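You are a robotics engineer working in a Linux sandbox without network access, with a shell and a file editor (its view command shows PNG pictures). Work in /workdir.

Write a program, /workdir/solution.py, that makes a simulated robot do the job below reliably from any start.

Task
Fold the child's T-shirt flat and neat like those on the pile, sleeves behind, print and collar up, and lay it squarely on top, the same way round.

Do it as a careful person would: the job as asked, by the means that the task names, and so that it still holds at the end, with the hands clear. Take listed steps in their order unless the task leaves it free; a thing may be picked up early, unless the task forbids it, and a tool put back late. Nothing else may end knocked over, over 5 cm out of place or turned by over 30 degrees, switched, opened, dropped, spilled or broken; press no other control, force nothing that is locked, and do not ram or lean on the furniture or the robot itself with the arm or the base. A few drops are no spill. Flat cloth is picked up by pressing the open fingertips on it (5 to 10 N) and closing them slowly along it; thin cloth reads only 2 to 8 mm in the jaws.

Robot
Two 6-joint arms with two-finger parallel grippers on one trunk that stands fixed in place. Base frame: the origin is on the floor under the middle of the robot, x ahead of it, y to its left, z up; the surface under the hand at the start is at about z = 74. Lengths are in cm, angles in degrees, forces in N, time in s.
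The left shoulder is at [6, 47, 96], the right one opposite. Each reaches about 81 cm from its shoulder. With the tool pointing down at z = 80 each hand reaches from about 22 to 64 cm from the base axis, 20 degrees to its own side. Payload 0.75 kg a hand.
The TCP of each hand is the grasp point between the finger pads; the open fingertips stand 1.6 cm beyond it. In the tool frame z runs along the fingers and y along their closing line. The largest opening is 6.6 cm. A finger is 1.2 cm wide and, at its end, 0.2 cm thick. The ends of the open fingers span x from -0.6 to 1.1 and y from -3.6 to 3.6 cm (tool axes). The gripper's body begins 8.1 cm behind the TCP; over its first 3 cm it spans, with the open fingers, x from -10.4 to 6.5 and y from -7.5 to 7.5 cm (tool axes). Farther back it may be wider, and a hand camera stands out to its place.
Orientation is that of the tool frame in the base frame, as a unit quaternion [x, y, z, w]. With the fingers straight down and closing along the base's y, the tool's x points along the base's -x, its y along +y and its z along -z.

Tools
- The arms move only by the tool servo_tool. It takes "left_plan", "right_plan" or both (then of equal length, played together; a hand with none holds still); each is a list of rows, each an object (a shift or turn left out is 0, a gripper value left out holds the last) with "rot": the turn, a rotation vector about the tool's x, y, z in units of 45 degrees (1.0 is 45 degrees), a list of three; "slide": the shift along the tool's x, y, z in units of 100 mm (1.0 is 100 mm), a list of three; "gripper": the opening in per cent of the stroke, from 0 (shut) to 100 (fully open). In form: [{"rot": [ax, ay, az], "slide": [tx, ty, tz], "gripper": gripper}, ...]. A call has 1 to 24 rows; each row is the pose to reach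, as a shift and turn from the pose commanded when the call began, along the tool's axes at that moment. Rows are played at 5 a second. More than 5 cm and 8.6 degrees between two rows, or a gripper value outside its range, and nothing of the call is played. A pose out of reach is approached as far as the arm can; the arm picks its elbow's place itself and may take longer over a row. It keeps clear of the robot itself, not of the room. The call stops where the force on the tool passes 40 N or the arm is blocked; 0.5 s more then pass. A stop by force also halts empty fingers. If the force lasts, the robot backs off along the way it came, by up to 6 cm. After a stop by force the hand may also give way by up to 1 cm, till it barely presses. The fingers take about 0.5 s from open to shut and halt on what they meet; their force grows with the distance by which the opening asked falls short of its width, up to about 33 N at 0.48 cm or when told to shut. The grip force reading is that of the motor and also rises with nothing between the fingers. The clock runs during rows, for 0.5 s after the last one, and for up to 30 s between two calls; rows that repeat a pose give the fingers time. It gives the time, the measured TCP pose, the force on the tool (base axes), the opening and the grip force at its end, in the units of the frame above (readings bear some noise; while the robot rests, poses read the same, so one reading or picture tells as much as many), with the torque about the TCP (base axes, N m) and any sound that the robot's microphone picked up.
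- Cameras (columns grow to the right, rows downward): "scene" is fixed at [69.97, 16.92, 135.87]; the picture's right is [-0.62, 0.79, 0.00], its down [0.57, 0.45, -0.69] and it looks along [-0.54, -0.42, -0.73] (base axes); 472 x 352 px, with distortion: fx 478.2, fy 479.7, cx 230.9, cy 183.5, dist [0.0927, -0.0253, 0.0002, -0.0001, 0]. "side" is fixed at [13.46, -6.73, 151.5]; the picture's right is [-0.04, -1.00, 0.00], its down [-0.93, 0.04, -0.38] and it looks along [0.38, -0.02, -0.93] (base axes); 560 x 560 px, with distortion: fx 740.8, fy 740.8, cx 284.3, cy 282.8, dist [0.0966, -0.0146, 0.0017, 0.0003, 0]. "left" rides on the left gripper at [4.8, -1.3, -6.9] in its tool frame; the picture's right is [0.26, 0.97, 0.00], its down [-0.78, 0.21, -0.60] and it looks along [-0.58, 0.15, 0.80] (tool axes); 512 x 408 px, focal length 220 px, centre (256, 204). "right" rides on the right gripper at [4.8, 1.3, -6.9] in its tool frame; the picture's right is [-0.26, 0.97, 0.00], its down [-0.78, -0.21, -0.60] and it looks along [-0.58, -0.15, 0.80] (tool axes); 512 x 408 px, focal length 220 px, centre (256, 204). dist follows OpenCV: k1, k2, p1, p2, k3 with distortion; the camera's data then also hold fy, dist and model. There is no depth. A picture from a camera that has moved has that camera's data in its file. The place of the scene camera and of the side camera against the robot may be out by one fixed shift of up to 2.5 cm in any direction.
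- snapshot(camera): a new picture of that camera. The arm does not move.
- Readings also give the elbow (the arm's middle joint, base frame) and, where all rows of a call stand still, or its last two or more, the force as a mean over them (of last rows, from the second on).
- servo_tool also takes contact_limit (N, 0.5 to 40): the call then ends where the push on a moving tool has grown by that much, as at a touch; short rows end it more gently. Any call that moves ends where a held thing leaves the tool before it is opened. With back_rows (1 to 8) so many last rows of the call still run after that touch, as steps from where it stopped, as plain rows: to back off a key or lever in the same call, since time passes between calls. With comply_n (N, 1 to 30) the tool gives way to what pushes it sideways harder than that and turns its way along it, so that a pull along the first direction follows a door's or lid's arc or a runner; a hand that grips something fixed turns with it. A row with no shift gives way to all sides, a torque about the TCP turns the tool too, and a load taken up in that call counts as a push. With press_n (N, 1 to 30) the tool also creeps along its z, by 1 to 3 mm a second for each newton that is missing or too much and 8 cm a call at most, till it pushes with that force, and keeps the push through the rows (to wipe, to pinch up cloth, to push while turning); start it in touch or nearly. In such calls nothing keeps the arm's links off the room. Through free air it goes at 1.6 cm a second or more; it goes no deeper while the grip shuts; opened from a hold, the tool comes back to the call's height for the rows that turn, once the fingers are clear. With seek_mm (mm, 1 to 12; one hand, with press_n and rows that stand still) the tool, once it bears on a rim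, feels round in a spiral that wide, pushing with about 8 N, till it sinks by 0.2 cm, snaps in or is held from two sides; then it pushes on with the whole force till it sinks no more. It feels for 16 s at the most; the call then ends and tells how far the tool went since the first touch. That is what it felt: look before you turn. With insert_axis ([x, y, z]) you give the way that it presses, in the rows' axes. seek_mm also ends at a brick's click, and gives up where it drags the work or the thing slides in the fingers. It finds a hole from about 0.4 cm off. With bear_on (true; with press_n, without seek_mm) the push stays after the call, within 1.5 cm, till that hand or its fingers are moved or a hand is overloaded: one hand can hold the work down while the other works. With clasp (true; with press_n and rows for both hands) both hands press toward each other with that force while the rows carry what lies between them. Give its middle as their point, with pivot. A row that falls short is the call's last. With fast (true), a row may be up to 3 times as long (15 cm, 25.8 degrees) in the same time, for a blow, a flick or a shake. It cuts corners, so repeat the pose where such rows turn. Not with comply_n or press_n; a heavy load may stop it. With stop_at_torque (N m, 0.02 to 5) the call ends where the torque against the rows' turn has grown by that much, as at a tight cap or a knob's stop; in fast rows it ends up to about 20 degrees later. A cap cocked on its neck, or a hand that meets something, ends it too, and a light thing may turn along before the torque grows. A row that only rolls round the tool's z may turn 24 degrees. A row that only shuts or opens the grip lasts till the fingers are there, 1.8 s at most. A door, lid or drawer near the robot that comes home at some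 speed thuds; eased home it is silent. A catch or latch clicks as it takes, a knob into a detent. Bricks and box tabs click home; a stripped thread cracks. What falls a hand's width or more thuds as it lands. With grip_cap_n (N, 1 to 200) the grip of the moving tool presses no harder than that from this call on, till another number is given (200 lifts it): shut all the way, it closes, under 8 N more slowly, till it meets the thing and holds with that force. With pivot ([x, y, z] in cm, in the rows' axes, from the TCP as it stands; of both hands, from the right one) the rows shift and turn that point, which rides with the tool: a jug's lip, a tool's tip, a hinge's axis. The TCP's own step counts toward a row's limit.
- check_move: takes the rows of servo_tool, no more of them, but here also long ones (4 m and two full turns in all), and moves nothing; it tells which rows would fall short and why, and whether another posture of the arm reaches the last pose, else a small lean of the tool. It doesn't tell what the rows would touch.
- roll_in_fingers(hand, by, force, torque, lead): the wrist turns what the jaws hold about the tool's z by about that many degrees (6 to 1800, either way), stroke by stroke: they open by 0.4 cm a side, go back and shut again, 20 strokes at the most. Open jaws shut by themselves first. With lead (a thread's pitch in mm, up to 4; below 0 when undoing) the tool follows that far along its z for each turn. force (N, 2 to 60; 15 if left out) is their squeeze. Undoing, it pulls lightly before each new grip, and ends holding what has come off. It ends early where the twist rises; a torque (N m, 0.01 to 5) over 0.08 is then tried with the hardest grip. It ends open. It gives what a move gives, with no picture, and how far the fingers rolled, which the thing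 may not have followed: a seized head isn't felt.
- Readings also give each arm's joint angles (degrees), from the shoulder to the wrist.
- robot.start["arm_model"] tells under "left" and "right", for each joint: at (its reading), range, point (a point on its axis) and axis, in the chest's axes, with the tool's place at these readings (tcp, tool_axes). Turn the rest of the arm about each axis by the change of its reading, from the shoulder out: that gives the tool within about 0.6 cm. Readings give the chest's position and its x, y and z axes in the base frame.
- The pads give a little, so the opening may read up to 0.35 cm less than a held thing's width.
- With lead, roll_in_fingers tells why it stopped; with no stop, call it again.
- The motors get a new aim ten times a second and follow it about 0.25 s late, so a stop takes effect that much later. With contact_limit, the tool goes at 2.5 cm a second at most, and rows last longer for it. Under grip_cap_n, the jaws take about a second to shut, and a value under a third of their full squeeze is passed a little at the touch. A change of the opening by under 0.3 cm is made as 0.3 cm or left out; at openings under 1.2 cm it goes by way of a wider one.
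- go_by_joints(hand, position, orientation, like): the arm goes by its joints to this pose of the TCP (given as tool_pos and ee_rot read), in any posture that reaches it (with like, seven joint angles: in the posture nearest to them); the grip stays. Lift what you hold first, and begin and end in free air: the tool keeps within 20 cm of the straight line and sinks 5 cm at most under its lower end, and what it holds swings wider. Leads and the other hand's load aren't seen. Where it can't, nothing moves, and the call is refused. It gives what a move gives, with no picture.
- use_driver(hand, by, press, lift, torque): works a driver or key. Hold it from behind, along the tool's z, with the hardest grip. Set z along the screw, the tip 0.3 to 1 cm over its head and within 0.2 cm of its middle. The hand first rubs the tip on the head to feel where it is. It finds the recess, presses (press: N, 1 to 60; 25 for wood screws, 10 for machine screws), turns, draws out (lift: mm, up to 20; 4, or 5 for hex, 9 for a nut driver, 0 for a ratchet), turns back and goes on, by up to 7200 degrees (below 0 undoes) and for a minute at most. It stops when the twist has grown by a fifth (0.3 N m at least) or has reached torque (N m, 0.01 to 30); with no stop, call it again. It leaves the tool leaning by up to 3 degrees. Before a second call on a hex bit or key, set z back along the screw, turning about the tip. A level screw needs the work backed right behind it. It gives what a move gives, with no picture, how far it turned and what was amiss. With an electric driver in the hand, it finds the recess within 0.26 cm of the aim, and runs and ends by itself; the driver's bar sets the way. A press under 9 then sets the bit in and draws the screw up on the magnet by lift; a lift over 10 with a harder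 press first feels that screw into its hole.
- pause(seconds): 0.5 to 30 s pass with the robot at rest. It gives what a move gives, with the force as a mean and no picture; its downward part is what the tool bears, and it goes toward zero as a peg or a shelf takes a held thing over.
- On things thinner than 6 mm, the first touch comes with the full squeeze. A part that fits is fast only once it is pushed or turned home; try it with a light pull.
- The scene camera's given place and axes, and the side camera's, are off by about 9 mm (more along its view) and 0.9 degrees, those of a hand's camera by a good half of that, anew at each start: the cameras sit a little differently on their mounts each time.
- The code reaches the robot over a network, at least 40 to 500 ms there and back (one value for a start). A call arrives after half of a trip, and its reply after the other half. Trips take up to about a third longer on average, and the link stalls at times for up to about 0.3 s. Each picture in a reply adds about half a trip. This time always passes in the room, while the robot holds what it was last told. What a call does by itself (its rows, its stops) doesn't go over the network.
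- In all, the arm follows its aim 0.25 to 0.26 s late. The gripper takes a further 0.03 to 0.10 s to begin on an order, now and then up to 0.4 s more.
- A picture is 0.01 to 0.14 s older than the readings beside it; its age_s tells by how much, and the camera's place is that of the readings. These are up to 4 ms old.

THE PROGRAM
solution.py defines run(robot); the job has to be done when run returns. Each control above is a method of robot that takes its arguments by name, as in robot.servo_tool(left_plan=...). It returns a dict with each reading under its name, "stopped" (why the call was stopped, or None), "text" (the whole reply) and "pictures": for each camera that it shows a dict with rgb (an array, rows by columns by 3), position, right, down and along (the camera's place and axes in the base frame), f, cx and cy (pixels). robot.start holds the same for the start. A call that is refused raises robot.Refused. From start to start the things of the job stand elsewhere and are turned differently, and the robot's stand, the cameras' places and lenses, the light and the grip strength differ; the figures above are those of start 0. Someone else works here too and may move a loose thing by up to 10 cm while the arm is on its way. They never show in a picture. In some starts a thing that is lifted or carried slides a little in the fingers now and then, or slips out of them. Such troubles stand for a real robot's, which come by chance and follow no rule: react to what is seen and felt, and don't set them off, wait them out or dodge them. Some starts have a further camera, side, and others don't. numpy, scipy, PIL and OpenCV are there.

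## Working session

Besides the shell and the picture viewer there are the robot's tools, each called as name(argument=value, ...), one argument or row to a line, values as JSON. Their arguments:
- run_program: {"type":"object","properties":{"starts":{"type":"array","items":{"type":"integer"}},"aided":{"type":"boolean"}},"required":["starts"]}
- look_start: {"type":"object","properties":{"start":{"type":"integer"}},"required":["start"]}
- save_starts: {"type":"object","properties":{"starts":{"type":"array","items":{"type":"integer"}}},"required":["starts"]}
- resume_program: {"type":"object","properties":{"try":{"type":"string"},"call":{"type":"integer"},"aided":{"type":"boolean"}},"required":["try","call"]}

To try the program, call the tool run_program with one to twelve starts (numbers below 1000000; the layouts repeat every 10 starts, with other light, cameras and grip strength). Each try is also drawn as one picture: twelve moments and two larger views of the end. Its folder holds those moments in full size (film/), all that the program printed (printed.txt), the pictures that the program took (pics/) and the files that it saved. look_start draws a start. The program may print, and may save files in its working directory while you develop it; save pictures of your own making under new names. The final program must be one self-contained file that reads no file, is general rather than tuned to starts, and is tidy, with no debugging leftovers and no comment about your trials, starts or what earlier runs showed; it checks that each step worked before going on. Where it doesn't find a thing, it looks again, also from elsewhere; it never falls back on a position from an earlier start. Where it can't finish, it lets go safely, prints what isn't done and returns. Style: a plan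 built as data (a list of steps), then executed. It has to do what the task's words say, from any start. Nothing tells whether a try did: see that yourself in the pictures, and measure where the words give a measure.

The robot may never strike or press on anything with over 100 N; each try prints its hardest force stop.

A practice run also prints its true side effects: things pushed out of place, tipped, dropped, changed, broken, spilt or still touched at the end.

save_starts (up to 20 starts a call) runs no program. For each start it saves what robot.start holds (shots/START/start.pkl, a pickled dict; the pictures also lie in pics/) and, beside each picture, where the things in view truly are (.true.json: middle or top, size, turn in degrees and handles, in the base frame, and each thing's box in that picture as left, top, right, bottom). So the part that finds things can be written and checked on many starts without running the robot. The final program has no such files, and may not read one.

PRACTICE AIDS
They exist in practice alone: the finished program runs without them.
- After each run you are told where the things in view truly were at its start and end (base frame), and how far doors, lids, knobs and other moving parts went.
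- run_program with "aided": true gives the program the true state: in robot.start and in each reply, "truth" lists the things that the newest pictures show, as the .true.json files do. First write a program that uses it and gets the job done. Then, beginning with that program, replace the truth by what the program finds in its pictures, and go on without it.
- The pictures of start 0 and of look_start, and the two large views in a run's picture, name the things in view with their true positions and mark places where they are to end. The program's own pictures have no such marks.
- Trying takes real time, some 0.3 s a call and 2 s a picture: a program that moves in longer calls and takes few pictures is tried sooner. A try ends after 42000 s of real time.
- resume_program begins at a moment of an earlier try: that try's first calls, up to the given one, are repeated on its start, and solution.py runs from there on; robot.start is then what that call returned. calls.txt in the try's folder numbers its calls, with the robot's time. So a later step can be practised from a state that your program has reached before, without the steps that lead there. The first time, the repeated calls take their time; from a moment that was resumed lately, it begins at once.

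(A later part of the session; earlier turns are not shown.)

View /workdir/v/a.png

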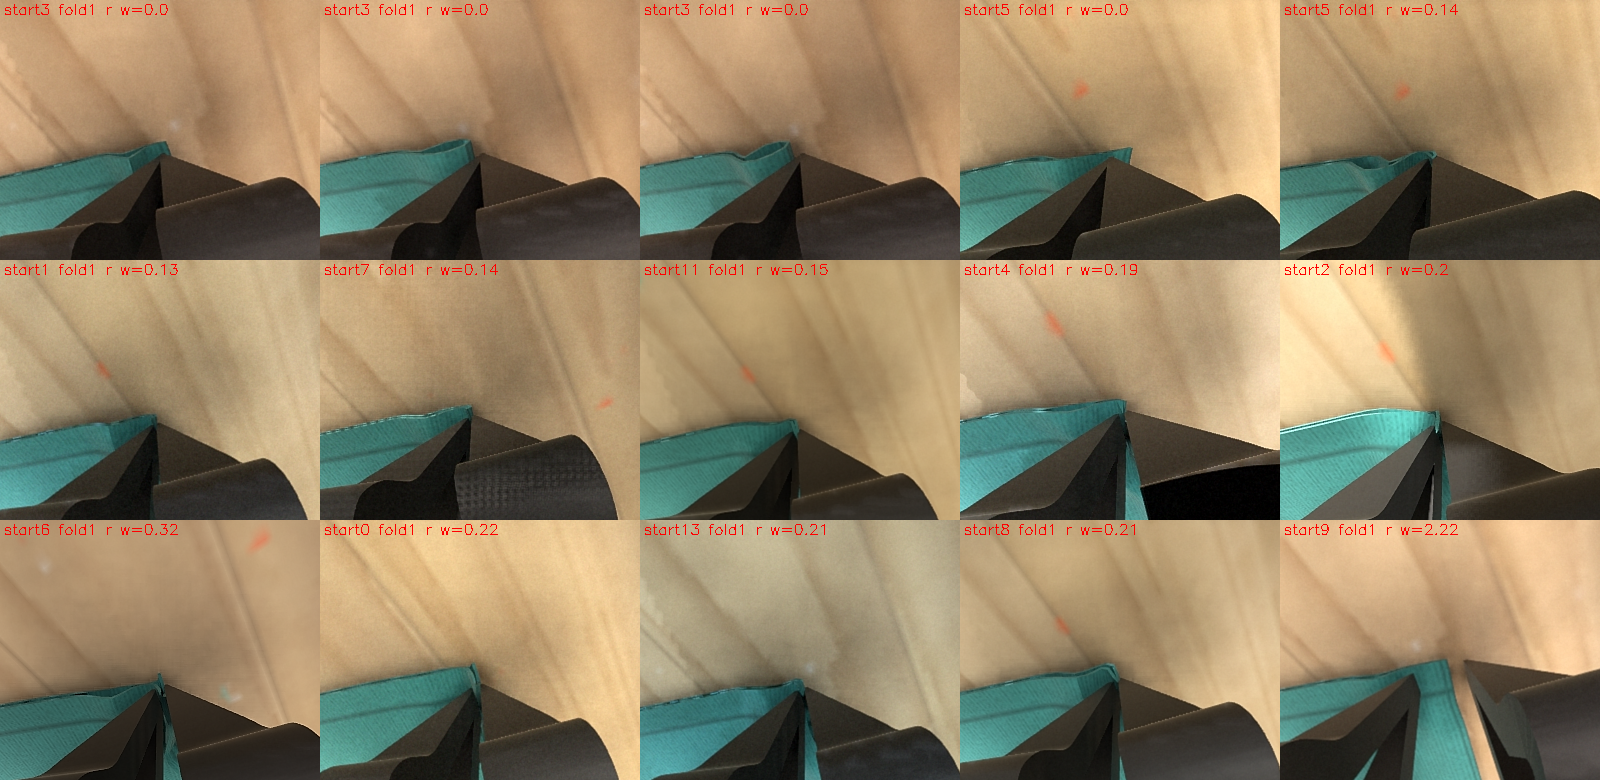

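```bash
cd /workdir; cat dev/core.py
```

```text
import cv2
import numpy as np
from scipy import ndimage
from scipy.optimize import least_squares
from scipy.spatial.transform import Rotation

HANDS = ("left", "right")
TABLE = 74.0                     # height of the table top
TIP = np.array([0, 0, 1.6])      # fingertips in the tool frame
STROKE = 6.6                     # largest opening of a gripper
REACH = 57.5                     # longest distance of a wrist from its shoulder that is used
JOINTS = [0, 1, 3, 4, 5, 6]      # the six real joints among the seven readings

# Half the outline of the garment: along it from the hem, and sideways from its middle line.
PATTERN = np.array([[0, 0], [0, 16.65], [26.4, 16.65], [24.8, 20.25], [33.9, 25.8], [34.6, 25.2],
                    [40.3, 15.5], [43.8, 6.8], [45.1, 5.2], [44.1, 3.6], [43.6, 1.7], [43.5, 0]])
MIDDLE = 22.5                    # distance of the garment's middle from its hem
FOLDED = (22.4, 18.2)            # length and width of a folded shirt
PRINT = (14.2, 5.0)              # distance of the round print's middle from the collar's tips, and its radius
PILE_TOP = TABLE + 4.2           # height of the pile's top
PILE_RIM = TABLE + 2.5           # height of the outline that the pile shows from above


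class GiveUp(Exception):
    """The job cannot be finished."""


# ---------------------------------------------------------------- geometry

def vec(*values):
    return np.array(values, float)


def unit(heading):
    """Level unit vector with this heading (degrees)."""
    return vec(np.cos(np.radians(heading)), np.sin(np.radians(heading)), 0)


def heading_of(v):
    return np.degrees(np.arctan2(v[1], v[0]))


def wrap(angle):
    return (angle + 180) % 360 - 180


def turn(rotvec):
    """Matrix of a rotation vector in degrees."""
    return cv2.Rodrigues(np.radians(np.asarray(rotvec, float)))[0]


def rotvec_of(matrix):
    return Rotation.from_matrix(matrix).as_rotvec(degrees=True)


def tilted(angle, toward):
    """Rotation that swings downward fingers by an angle toward a heading."""
    return turn(angle * unit(toward - 90))


def upright(yaw):
    """Fingers down, closing across this heading."""
    return turn([0, 0, yaw]) @ np.diag([-1.0, 1.0, -1.0])


class Frame:
    """Place of a flat thing on the table: its middle and the heading of its collar."""

    def __init__(self, x, y, heading):
        self.centre, self.heading = vec(x, y, 0), heading

    def at(self, along, across, z=TABLE):
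        return self.centre + along * unit(self.heading) + across * unit(self.heading + 90) + [0, 0, z]

    def local(self, points):
        axes = np.array([unit(self.heading), unit(self.heading + 90)])[:, :2]
        return (np.asarray(points)[..., :2] - self.centre[:2]) @ axes.T

    def __repr__(self):
        return f"({self.centre[0]:.1f}, {self.centre[1]:.1f}) heading {self.heading:.1f}"


def outside(points, polygon):
    """Signed distance of points from a polygon, positive outside."""
    step = np.roll(polygon, -1, 0) - polygon
    rel = points[:, None] - polygon
    share = np.clip((rel * step).sum(2) / ((step * step).sum(1) + 1e-9), 0, 1)
    distance = np.sqrt(((rel - share[..., None] * step) ** 2).sum(2).min(1))
    spans = (rel[..., 1] < 0) != (rel[..., 1] < step[:, 1])
    ahead = rel[..., 0] < rel[..., 1] * step[:, 0] / np.where(step[:, 1] == 0, 1e-9, step[:, 1])
    return np.where((spans & ahead).sum(1) % 2, -distance, distance)


def shirt_shape(points, *folds):
    """Signed distance from the spread shirt; a folded side, left first, is given by its half widths at hem and shoulder."""
    halves = [PATTERN, PATTERN]
    for side, (hem, shoulder) in enumerate(np.reshape(folds, (-1, 2))):
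        top = np.interp(shoulder, PATTERN[7:4:-1, 1], PATTERN[7:4:-1, 0])
        halves[side] = np.vstack([[0, 0], [0, hem], [top, max(shoulder, 7.0)], PATTERN[7:]])
    return outside(points + [MIDDLE, 0], np.vstack([halves[0], halves[1][-2:0:-1] * [1, -1]]))


def packet_shape(points, length=FOLDED[0], width=FOLDED[1]):
    """Signed distance from a folded shirt."""
    top = np.vstack([[42.7, width / 2], PATTERN[7:]]) + [length / 2 - PATTERN[:, 0].max(), 0]
    half = np.vstack([[-length / 2, 0], [-length / 2, width / 2], top])
    return outside(points, np.vstack([half, half[-2:0:-1] * [1, -1]]))


def printed_shape(points, length=FOLDED[0], width=FOLDED[1]):
    """Signed distance from the teal part of a folded shirt that lies print up."""
    from_print = np.linalg.norm(points - [length / 2 - PRINT[0], 0], axis=1)
    return np.maximum(packet_shape(points, length, width), PRINT[1] - from_print)


def soften(errors):
    """Residuals under a Cauchy loss, so that stray points carry little weight."""
    return np.sign(errors) * np.sqrt(np.log1p(errors ** 2))


# ---------------------------------------------------------------- arms

class Arm:
    """Kinematics of one arm, with the errors of its joint readings and of its camera's mount."""

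    def __init__(self, start, hand):
        model, chest = start["arm_model"][hand], vec(*start["chest position"])
        self.axes = np.array(model["axis"], float)[JOINTS]
        self.points = np.array(model["point"], float)[JOINTS] + chest
        self.zero = np.array(model["at"], float)[JOINTS]
        self.range = np.array(model["range"], float)[JOINTS]
        self.tool = np.array(model["tool_axes"], float).T
        self.tip = vec(*model["tcp"]) + chest + self.tool @ TIP
        self.shoulder = self.points[1]
        self.hand_length = np.linalg.norm(self.tip - self.points[4])
        self.errors = np.zeros(12)       # six joint offsets, then the camera's turn and shift

    def forward(self, angles):
        """Fingertip, tool axes and Jacobian at these joint angles."""
        rot, shift, axes, points = np.eye(3), np.zeros(3), [], []
        for axis, point, angle in zip(self.axes, self.points, angles - self.zero):
            axes.append(rot @ axis)
            points.append(rot @ point + shift)
            joint = turn(axis * angle)
            shift, rot = shift + rot @ (point - joint @ point), rot @ joint
        tip = rot @ self.tip + shift
        jacobian = np.vstack([np.radians(np.cross(axes, tip - np.array(points))).T, np.array(axes).T])
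        return tip, rot @ self.tool, jacobian

    def inverse(self, tip, rot, angles):
        """Joint angles near the given ones that reach a pose."""
        for _ in range(30):
            now, now_rot, jacobian = self.forward(angles)
            miss = np.r_[tip - now, rotvec_of(rot @ now_rot.T)]
            if np.abs(miss).max() < 0.02:
                break
            step = np.linalg.solve(jacobian.T @ jacobian + 1e-4 * np.eye(6), jacobian.T @ miss)
            angles = angles + step * min(1, 20 / np.abs(step).max())
        return angles

    def stretch(self, tip, rot):
        """Distance of the wrist from the shoulder."""
        return np.linalg.norm(tip - self.hand_length * rot[:, 2] - self.shoulder)

    def within_reach(self, tip, rot, toward=None):
        """The orientation, leant as far as it takes to reach the tip: away from the shoulder, or toward a heading."""
        toward = heading_of(tip - self.shoulder) if toward is None else toward
        for angle in np.arange(0, 55, 0.5):
            leant = tilted(angle, toward) @ rot
            if self.stretch(tip, leant) <= REACH:
                break
        return leant


# ---------------------------------------------------------------- pictures

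def cloth_and_table(rgb):
    """Masks of the teal cloth and of the bare table."""
    red, green, blue = cv2.GaussianBlur(rgb.astype(np.float32), (0, 0), 0.8).transpose(2, 0, 1)
    cloth = ((green - red) / (green + red + 20) > 0.12) & (green > 35)
    cloth = ndimage.binary_opening(cloth, np.ones((3, 3)))
    return cloth, (red > 90) & (red > 1.1 * blue) & (red > green)


def cloth_edges(rgb, cloth):
    """Sub-pixel points at which cloth borders on something brighter and warmer than a gripper."""
    image = cv2.GaussianBlur(rgb.astype(np.float32), (0, 0), 0.8)
    found = [np.zeros((0, 2))]
    for contour in cv2.findContours(cloth.astype(np.uint8), cv2.RETR_LIST, cv2.CHAIN_APPROX_NONE)[0]:
        if cv2.contourArea(contour) < 400:
            continue
        line = ndimage.gaussian_filter1d(contour[:, 0].astype(float), 2, axis=0, mode="wrap")
        normal = (np.roll(line, -1, 0) - np.roll(line, 1, 0))[:, ::-1] * [-1, 1]
        normal /= np.linalg.norm(normal, axis=1, keepdims=True) + 1e-9
        line, normal = line[::5], normal[::5]
        probes = (line[:, None] + np.arange(-4, 4.1, 0.5)[:, None] * normal[:, None]).astype(np.float32)
        colours = cv2.remap(image, probes[..., 0], probes[..., 1], cv2.INTER_LINEAR)
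        inner, outer = colours[:, 0], colours[:, -1]
        good = ((probes > 1) & (probes < vec(*rgb.shape[1::-1]) - 2)).all((1, 2))
        good &= (outer[:, 0] > 0.8 * inner[:, 1]) & (outer[:, 0] > outer[:, 2]) & (inner[:, 1] > 1.2 * inner[:, 0])
        warmth = colours[..., 0] - colours[..., 1]
        share = np.clip((warmth - warmth[:, :1]) / (warmth[:, -1:] - warmth[:, :1] + 1e-6), 0, 1)
        found.append((line + (4.25 - 0.5 * share.sum(1))[:, None] * normal)[good])
    return np.vstack(found)


class View:
    """A picture from a hand camera, with the arm's posture as it was taken."""

    def __init__(self, picture, hand, arm, angles):
        self.hand, self.arm, self.angles, self.rgb = hand, arm, angles, picture["rgb"]
        self.focal, self.middle = picture["f"], vec(picture["cx"], picture["cy"])
        self.tip, rot, _ = arm.forward(angles)
        self.mount = rot.T @ (vec(*picture["position"]) - self.tip)
        self.mount_axes = rot.T @ np.array([picture["right"], picture["down"], picture["along"]], float).T
        self.cloth, self.table = cloth_and_table(self.rgb)
        self.edges = cloth_edges(self.rgb, self.cloth)

    def camera(self, errors=None):
        errors = self.arm.errors if errors is None else errors
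        tip, rot, _ = self.arm.forward(self.angles + errors[:6])
        return tip + rot @ (self.mount + errors[9:]), rot @ turn(errors[6:9]) @ self.mount_axes

    def on_plane(self, pixels, z, errors=None):
        """Where pixels lie on a level plane, and how far that is from the camera."""
        place, axes = self.camera(errors)
        rays = np.c_[(pixels - self.middle) / self.focal, np.ones(len(pixels))] @ axes.T
        offsets = rays * ((z - place[2]) / np.minimum(rays[:, 2], -1e-3))[:, None]
        return place[:2] + offsets[:, :2], np.linalg.norm(offsets, axis=1)

    def sample(self, image, points):
        """Values of an image of this view at points in the room; zero where it does not show them."""
        place, axes = self.camera()
        seen = (points - place) @ axes
        pixels = (seen[..., :2] / np.maximum(seen[..., 2:], 1e-3) * self.focal + self.middle).astype(np.float32)
        pixels = np.clip(pixels, -9, 9999)
        return cv2.remap(image.astype(np.float32), pixels[..., 0], pixels[..., 1], cv2.INTER_LINEAR)


def grid(frame, along, across, z, step):
    """Points of a level grid in a frame, as an array of rows along it and columns across it."""
    a, b = np.meshgrid(np.arange(*along, step), np.arange(*across, step), indexing="ij")
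    return frame.at(a[..., None], b[..., None], z)


def cloth_map(views, points):
    """From +1 where the views agree on cloth to -1 where they agree on table; 0 where none sees either."""
    cloth = sum(view.sample(view.cloth, points) for view in views)
    table = sum(view.sample(view.table, points) for view in views)
    return (cloth - table) / np.maximum(cloth + table, 1)


def search_shape(views, shape, headings, z, ignore=None):
    """The frame in which a shape best covers the cloth in the views, anywhere on the table, and how well (up to 1)."""
    points = grid(Frame(0, 0, 0), (-20, 130), (-120, 120), z, 1.0)
    seen = cloth_map(views, points).astype(np.float32)
    if ignore is not None:
        seen[ignore(points.reshape(-1, 3)).reshape(seen.shape)] = 0
    patch = grid(Frame(0, 0, 0), (-34, 35), (-34, 35), z, 1.0)
    best = (None, -np.inf)
    for heading in headings:
        distance = shape(Frame(0, 0, heading).local(patch).reshape(-1, 2)).reshape(patch.shape[:2])
        pattern = np.where(distance < 0, 1, np.where(distance < 5, -1, 0)).astype(np.float32)
        scores = cv2.matchTemplate(seen, pattern / np.abs(pattern).sum(), cv2.TM_CCORR)
        _, score, _, (column, row) = cv2.minMaxLoc(scores)
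        if score > best[1]:
            best = (Frame(*points[row + 34, column + 34, :2], heading), score)
    return best


def calibrate(views, arms, frame):
    """Fit the arms' errors and the flat shirt's place to its edges; gives the place and the share that fits."""
    spread = np.r_[np.tile([2.5] * 6 + [0.5] * 3 + [0.35] * 3, 2), 50, 50, 90, 0.01]
    first = np.r_[np.zeros(24), frame.centre[:2], frame.heading, 1]

    def misses(x, view, pixels):
        errors = x[:12] if view.hand == HANDS[0] else x[12:24]
        points, reach = view.on_plane(pixels, TABLE + 0.25, errors)
        return shirt_shape(Frame(*x[24:27]).local(points) / x[27]) / np.maximum(reach / 30, 0.6), reach

    def residuals(x, chosen, scale):
        parts = [0.4 * soften(misses(x, view, pixels)[0] / scale) for view, pixels in chosen]
        for view, _ in chosen:       # the fingertips are close to where they are read
            errors = x[:6] if view.hand == HANDS[0] else x[12:18]
            parts.append((view.arm.forward(view.angles + errors)[0] - view.tip) / 1.2)
        return np.concatenate(parts + [(x - first) / spread])

    x = np.r_[arms[HANDS[0]].errors, arms[HANDS[1]].errors, first[24:]]
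    for scale, gate in ((2.0, 8.0), (0.6, 4.0), (0.15, 2.0)):
        chosen = []
        for view in views:
            miss, reach = misses(x, view, view.edges)
            pixels = view.edges[(np.abs(miss) < gate) & (reach < 60)]
            chosen.append((view, pixels[::1 + len(pixels) // 80]))
        x = least_squares(residuals, x, x_scale=np.minimum(spread, 2), args=(chosen, scale), max_nfev=15).x
    arms[HANDS[0]].errors, arms[HANDS[1]].errors = x[:12], x[12:24]
    shares = []
    for view in views:
        miss, reach = misses(x, view, view.edges)
        near = np.abs(miss[(np.abs(miss) < 5) & (reach < 60)])
        if len(near) >= 25:
            shares.append(np.mean(near < 0.4))
    return Frame(*x[24:27]), shares


def fit_shape(views, shape, frame, sizes, z, ignore=None):
    """Fit a shape, a function of some sizes, to the cloth's edges; gives its frame, the sizes and the misses."""
    points = []
    for view in views:
        found, reach = view.on_plane(view.edges, z)
        points.append(found[reach < 60])
    points = np.vstack(points)
    if ignore is not None:
        points = points[~ignore(points)]
    first = np.r_[frame.centre[:2], frame.heading, sizes]
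    spread = np.r_[30, 30, 60, np.full(len(sizes), 2.0)]

    def misses(x, chosen):
        return shape(Frame(*x[:3]).local(chosen), *x[3:])

    def residuals(x, chosen, scale):
        return np.r_[soften(misses(x, chosen) / scale), (x - first) / spread]

    x = first
    for scale, gate in ((2.0, 6.0), (0.7, 3.0), (0.3, 2.0)):
        chosen = points[np.abs(misses(x, points)) < gate]
        x = least_squares(residuals, x, args=(chosen, scale), max_nfev=20).x
    miss = misses(x, points)
    return Frame(*x[:3]), x[3:], miss[miss < 8]


# ---------------------------------------------------------------- motion

class Rig:
    """Both arms, moved by true fingertip poses. A row is (tip, orientation, opening in cm)."""

    def __init__(self, robot):
        self.robot, self.reply = robot, robot.start
        self.arms = {hand: Arm(robot.start, hand) for hand in HANDS}
        self.order = {}      # the pose last commanded, in the robot's own uncorrected terms
        self.goal = {}       # the row last asked for
        self.trim = {hand: np.zeros(3) for hand in HANDS}
        for hand in HANDS:
            self.adopt(hand, self.width(hand))

    def angles(self, hand):
        return np.array(self.reply[hand + "_joint angles"], float)[JOINTS]

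    def width(self, hand):
        return self.reply[hand + "_grip_width"]

    def pose(self, hand):
        arm = self.arms[hand]
        return arm.forward(self.angles(hand) + arm.errors[:6])[:2]

    def reading(self, hand):
        rot = Rotation.from_quat(self.reply[hand + "_ee_rot"]).as_matrix()
        return vec(*self.reply[hand + "_tool_pos"]) + rot @ TIP, rot

    def adopt(self, hand, opening):
        """Take the pose at which the hand stands as the commanded one."""
        self.order[hand], self.goal[hand] = self.reading(hand), (*self.pose(hand), opening)
        self.trim[hand] = np.zeros(3)

    def recover_order(self, hand):
        """Pressing shifts the command along the fingers; tell how far from the force and the arm's springiness."""
        tip, rot = self.order[hand]
        now = self.reading(hand)[0]
        give = np.sum((now - self.arms[hand].shoulder)[:2] ** 2) / 18000
        height = now[2] - self.reply[hand + "_force"][2] * give
        self.order[hand] = (tip + rot[:, 2] * (height - tip[2]) / rot[2, 2], rot)

    def play(self, paths, **options):
        """Play rows for one or both hands together; False if the robot stopped them."""
        orders = {}
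        for hand, path in paths.items():
            arm, orders[hand] = self.arms[hand], []
            angles = self.angles(hand)
            for tip, rot, opening in path:
                angles = arm.inverse(tip + self.trim[hand], rot, angles)
                if (angles < arm.range[:, 0]).any() or (angles > arm.range[:, 1]).any():
                    raise GiveUp(f"the {hand} arm cannot reach {np.round(tip)}")
                orders[hand].append((*arm.forward(angles - arm.errors[:6])[:2], opening))
        orders = self.subdivided(orders)
        for first in range(0, len(next(iter(orders.values()))), 24):
            plans = {}
            for hand, rows in orders.items():
                rows, (origin, axes) = rows[first:first + 24], self.order[hand]
                plans[hand + "_plan"] = [
                    {"slide": (axes.T @ (tip - origin - (rot - axes) @ TIP) / 10).tolist(),
                     "rot": (rotvec_of(axes.T @ rot) / 45).tolist(),
                     "gripper": float(np.clip(100 * opening / STROKE, 0, 100))} for tip, rot, opening in rows]
                self.order[hand] = rows[-1][:2]
            self.reply = self.robot.servo_tool(**plans, **options)
            if self.reply["stopped"]:
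                for hand, path in paths.items():
                    self.adopt(hand, path[-1][2])
                return False
        for hand, path in paths.items():
            self.goal[hand] = path[-1]
            if "press_n" in options:
                self.recover_order(hand)
        return True

    def subdivided(self, orders):
        """The same rows with more put in wherever a step is too long for the robot."""
        last = {hand: (*self.order[hand], self.goal[hand][2]) for hand in orders}
        result = {hand: [] for hand in orders}
        for rows in zip(*orders.values()):
            count = max(steps_between(last[hand], row, 4.8, 8.3) for hand, row in zip(orders, rows))
            for hand, row in zip(orders, rows):
                result[hand] += between(last[hand], row, count)
                last[hand] = row
        return result

    def move(self, goals, pace=4.4):
        """Move in straight lines; a hand is leant on the way where it would not reach."""
        count = max(steps_between(self.goal[hand], row, pace) for hand, row in goals.items())
        self.trim.update({hand: np.zeros(3) for hand in goals})
        return self.play({hand: self.reachable(hand, between(self.goal[hand], row, count))
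                          for hand, row in goals.items()})

    def reachable(self, hand, rows):
        return [(tip, self.arms[hand].within_reach(tip, rot), opening) for tip, rot, opening in rows]

    def steer(self, hands, shift=(0, 0, 0)):
        """Make up for what the soft joints fall short of the last row, while moving on by a small shift."""
        paths = {}
        for hand in hands:
            tip, rot, opening = self.goal[hand]
            self.trim[hand] = np.clip(self.trim[hand] + tip - self.pose(hand)[0], -2, 2)
            paths[hand] = [(tip + np.multiply(shift, share), rot, opening) for share in (0.6, 1)]
        return self.play(paths)

    def view(self, hand):
        picture = self.robot.snapshot(camera=hand)["pictures"][hand]
        return View(picture, hand, self.arms[hand], self.angles(hand))

    def viewpoint(self, hand, target, yaw, height, lean=0):
        """A row from which the part of the picture that the fingers leave free is centred on a target."""
        arm = self.arms[hand]
        for angle in np.arange(lean, 60, 1.0):
            rot = tilted(angle, heading_of(target - arm.shoulder)) @ upright(yaw)
            sight = rot @ vec(-0.19, 0, 0.98)
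            tip = target + sight * height / sight[2] - rot @ vec(4.8, 0, -8.5)
            if arm.stretch(tip, rot) < REACH - 2:
                break
        return np.maximum(tip, [27, -np.inf, -np.inf]), rot, STROKE


def lean_and_yaw(rot):
    """An orientation as the rotation vector that leans the fingers (x, y) and their yaw."""
    fingers = rot[:, 2]
    lean = np.degrees(np.arccos(np.clip(-fingers[2], -1, 1))) * unit(heading_of(fingers) - 90)
    return vec(*lean[:2], heading_of(-(turn(-lean) @ rot)[:, 0]))


def steps_between(a, b, pace, swing=7.5):
    """Rows needed from one row to another."""
    angle = np.linalg.norm(lean_and_yaw(b[1]) - lean_and_yaw(a[1]))
    return max(1, int(np.ceil(np.linalg.norm(b[0] - a[0]) / pace)), int(np.ceil(angle / swing)))


def between(a, b, count):
    """Evenly spaced rows after one row up to another."""
    first, last = (np.r_[tip, lean_and_yaw(rot), opening] for tip, rot, opening in (a, b))
    return [(x[:3], turn([x[3], x[4], 0]) @ upright(x[5]), x[6]) for x in np.linspace(first, last, count + 1)[1:]]
```

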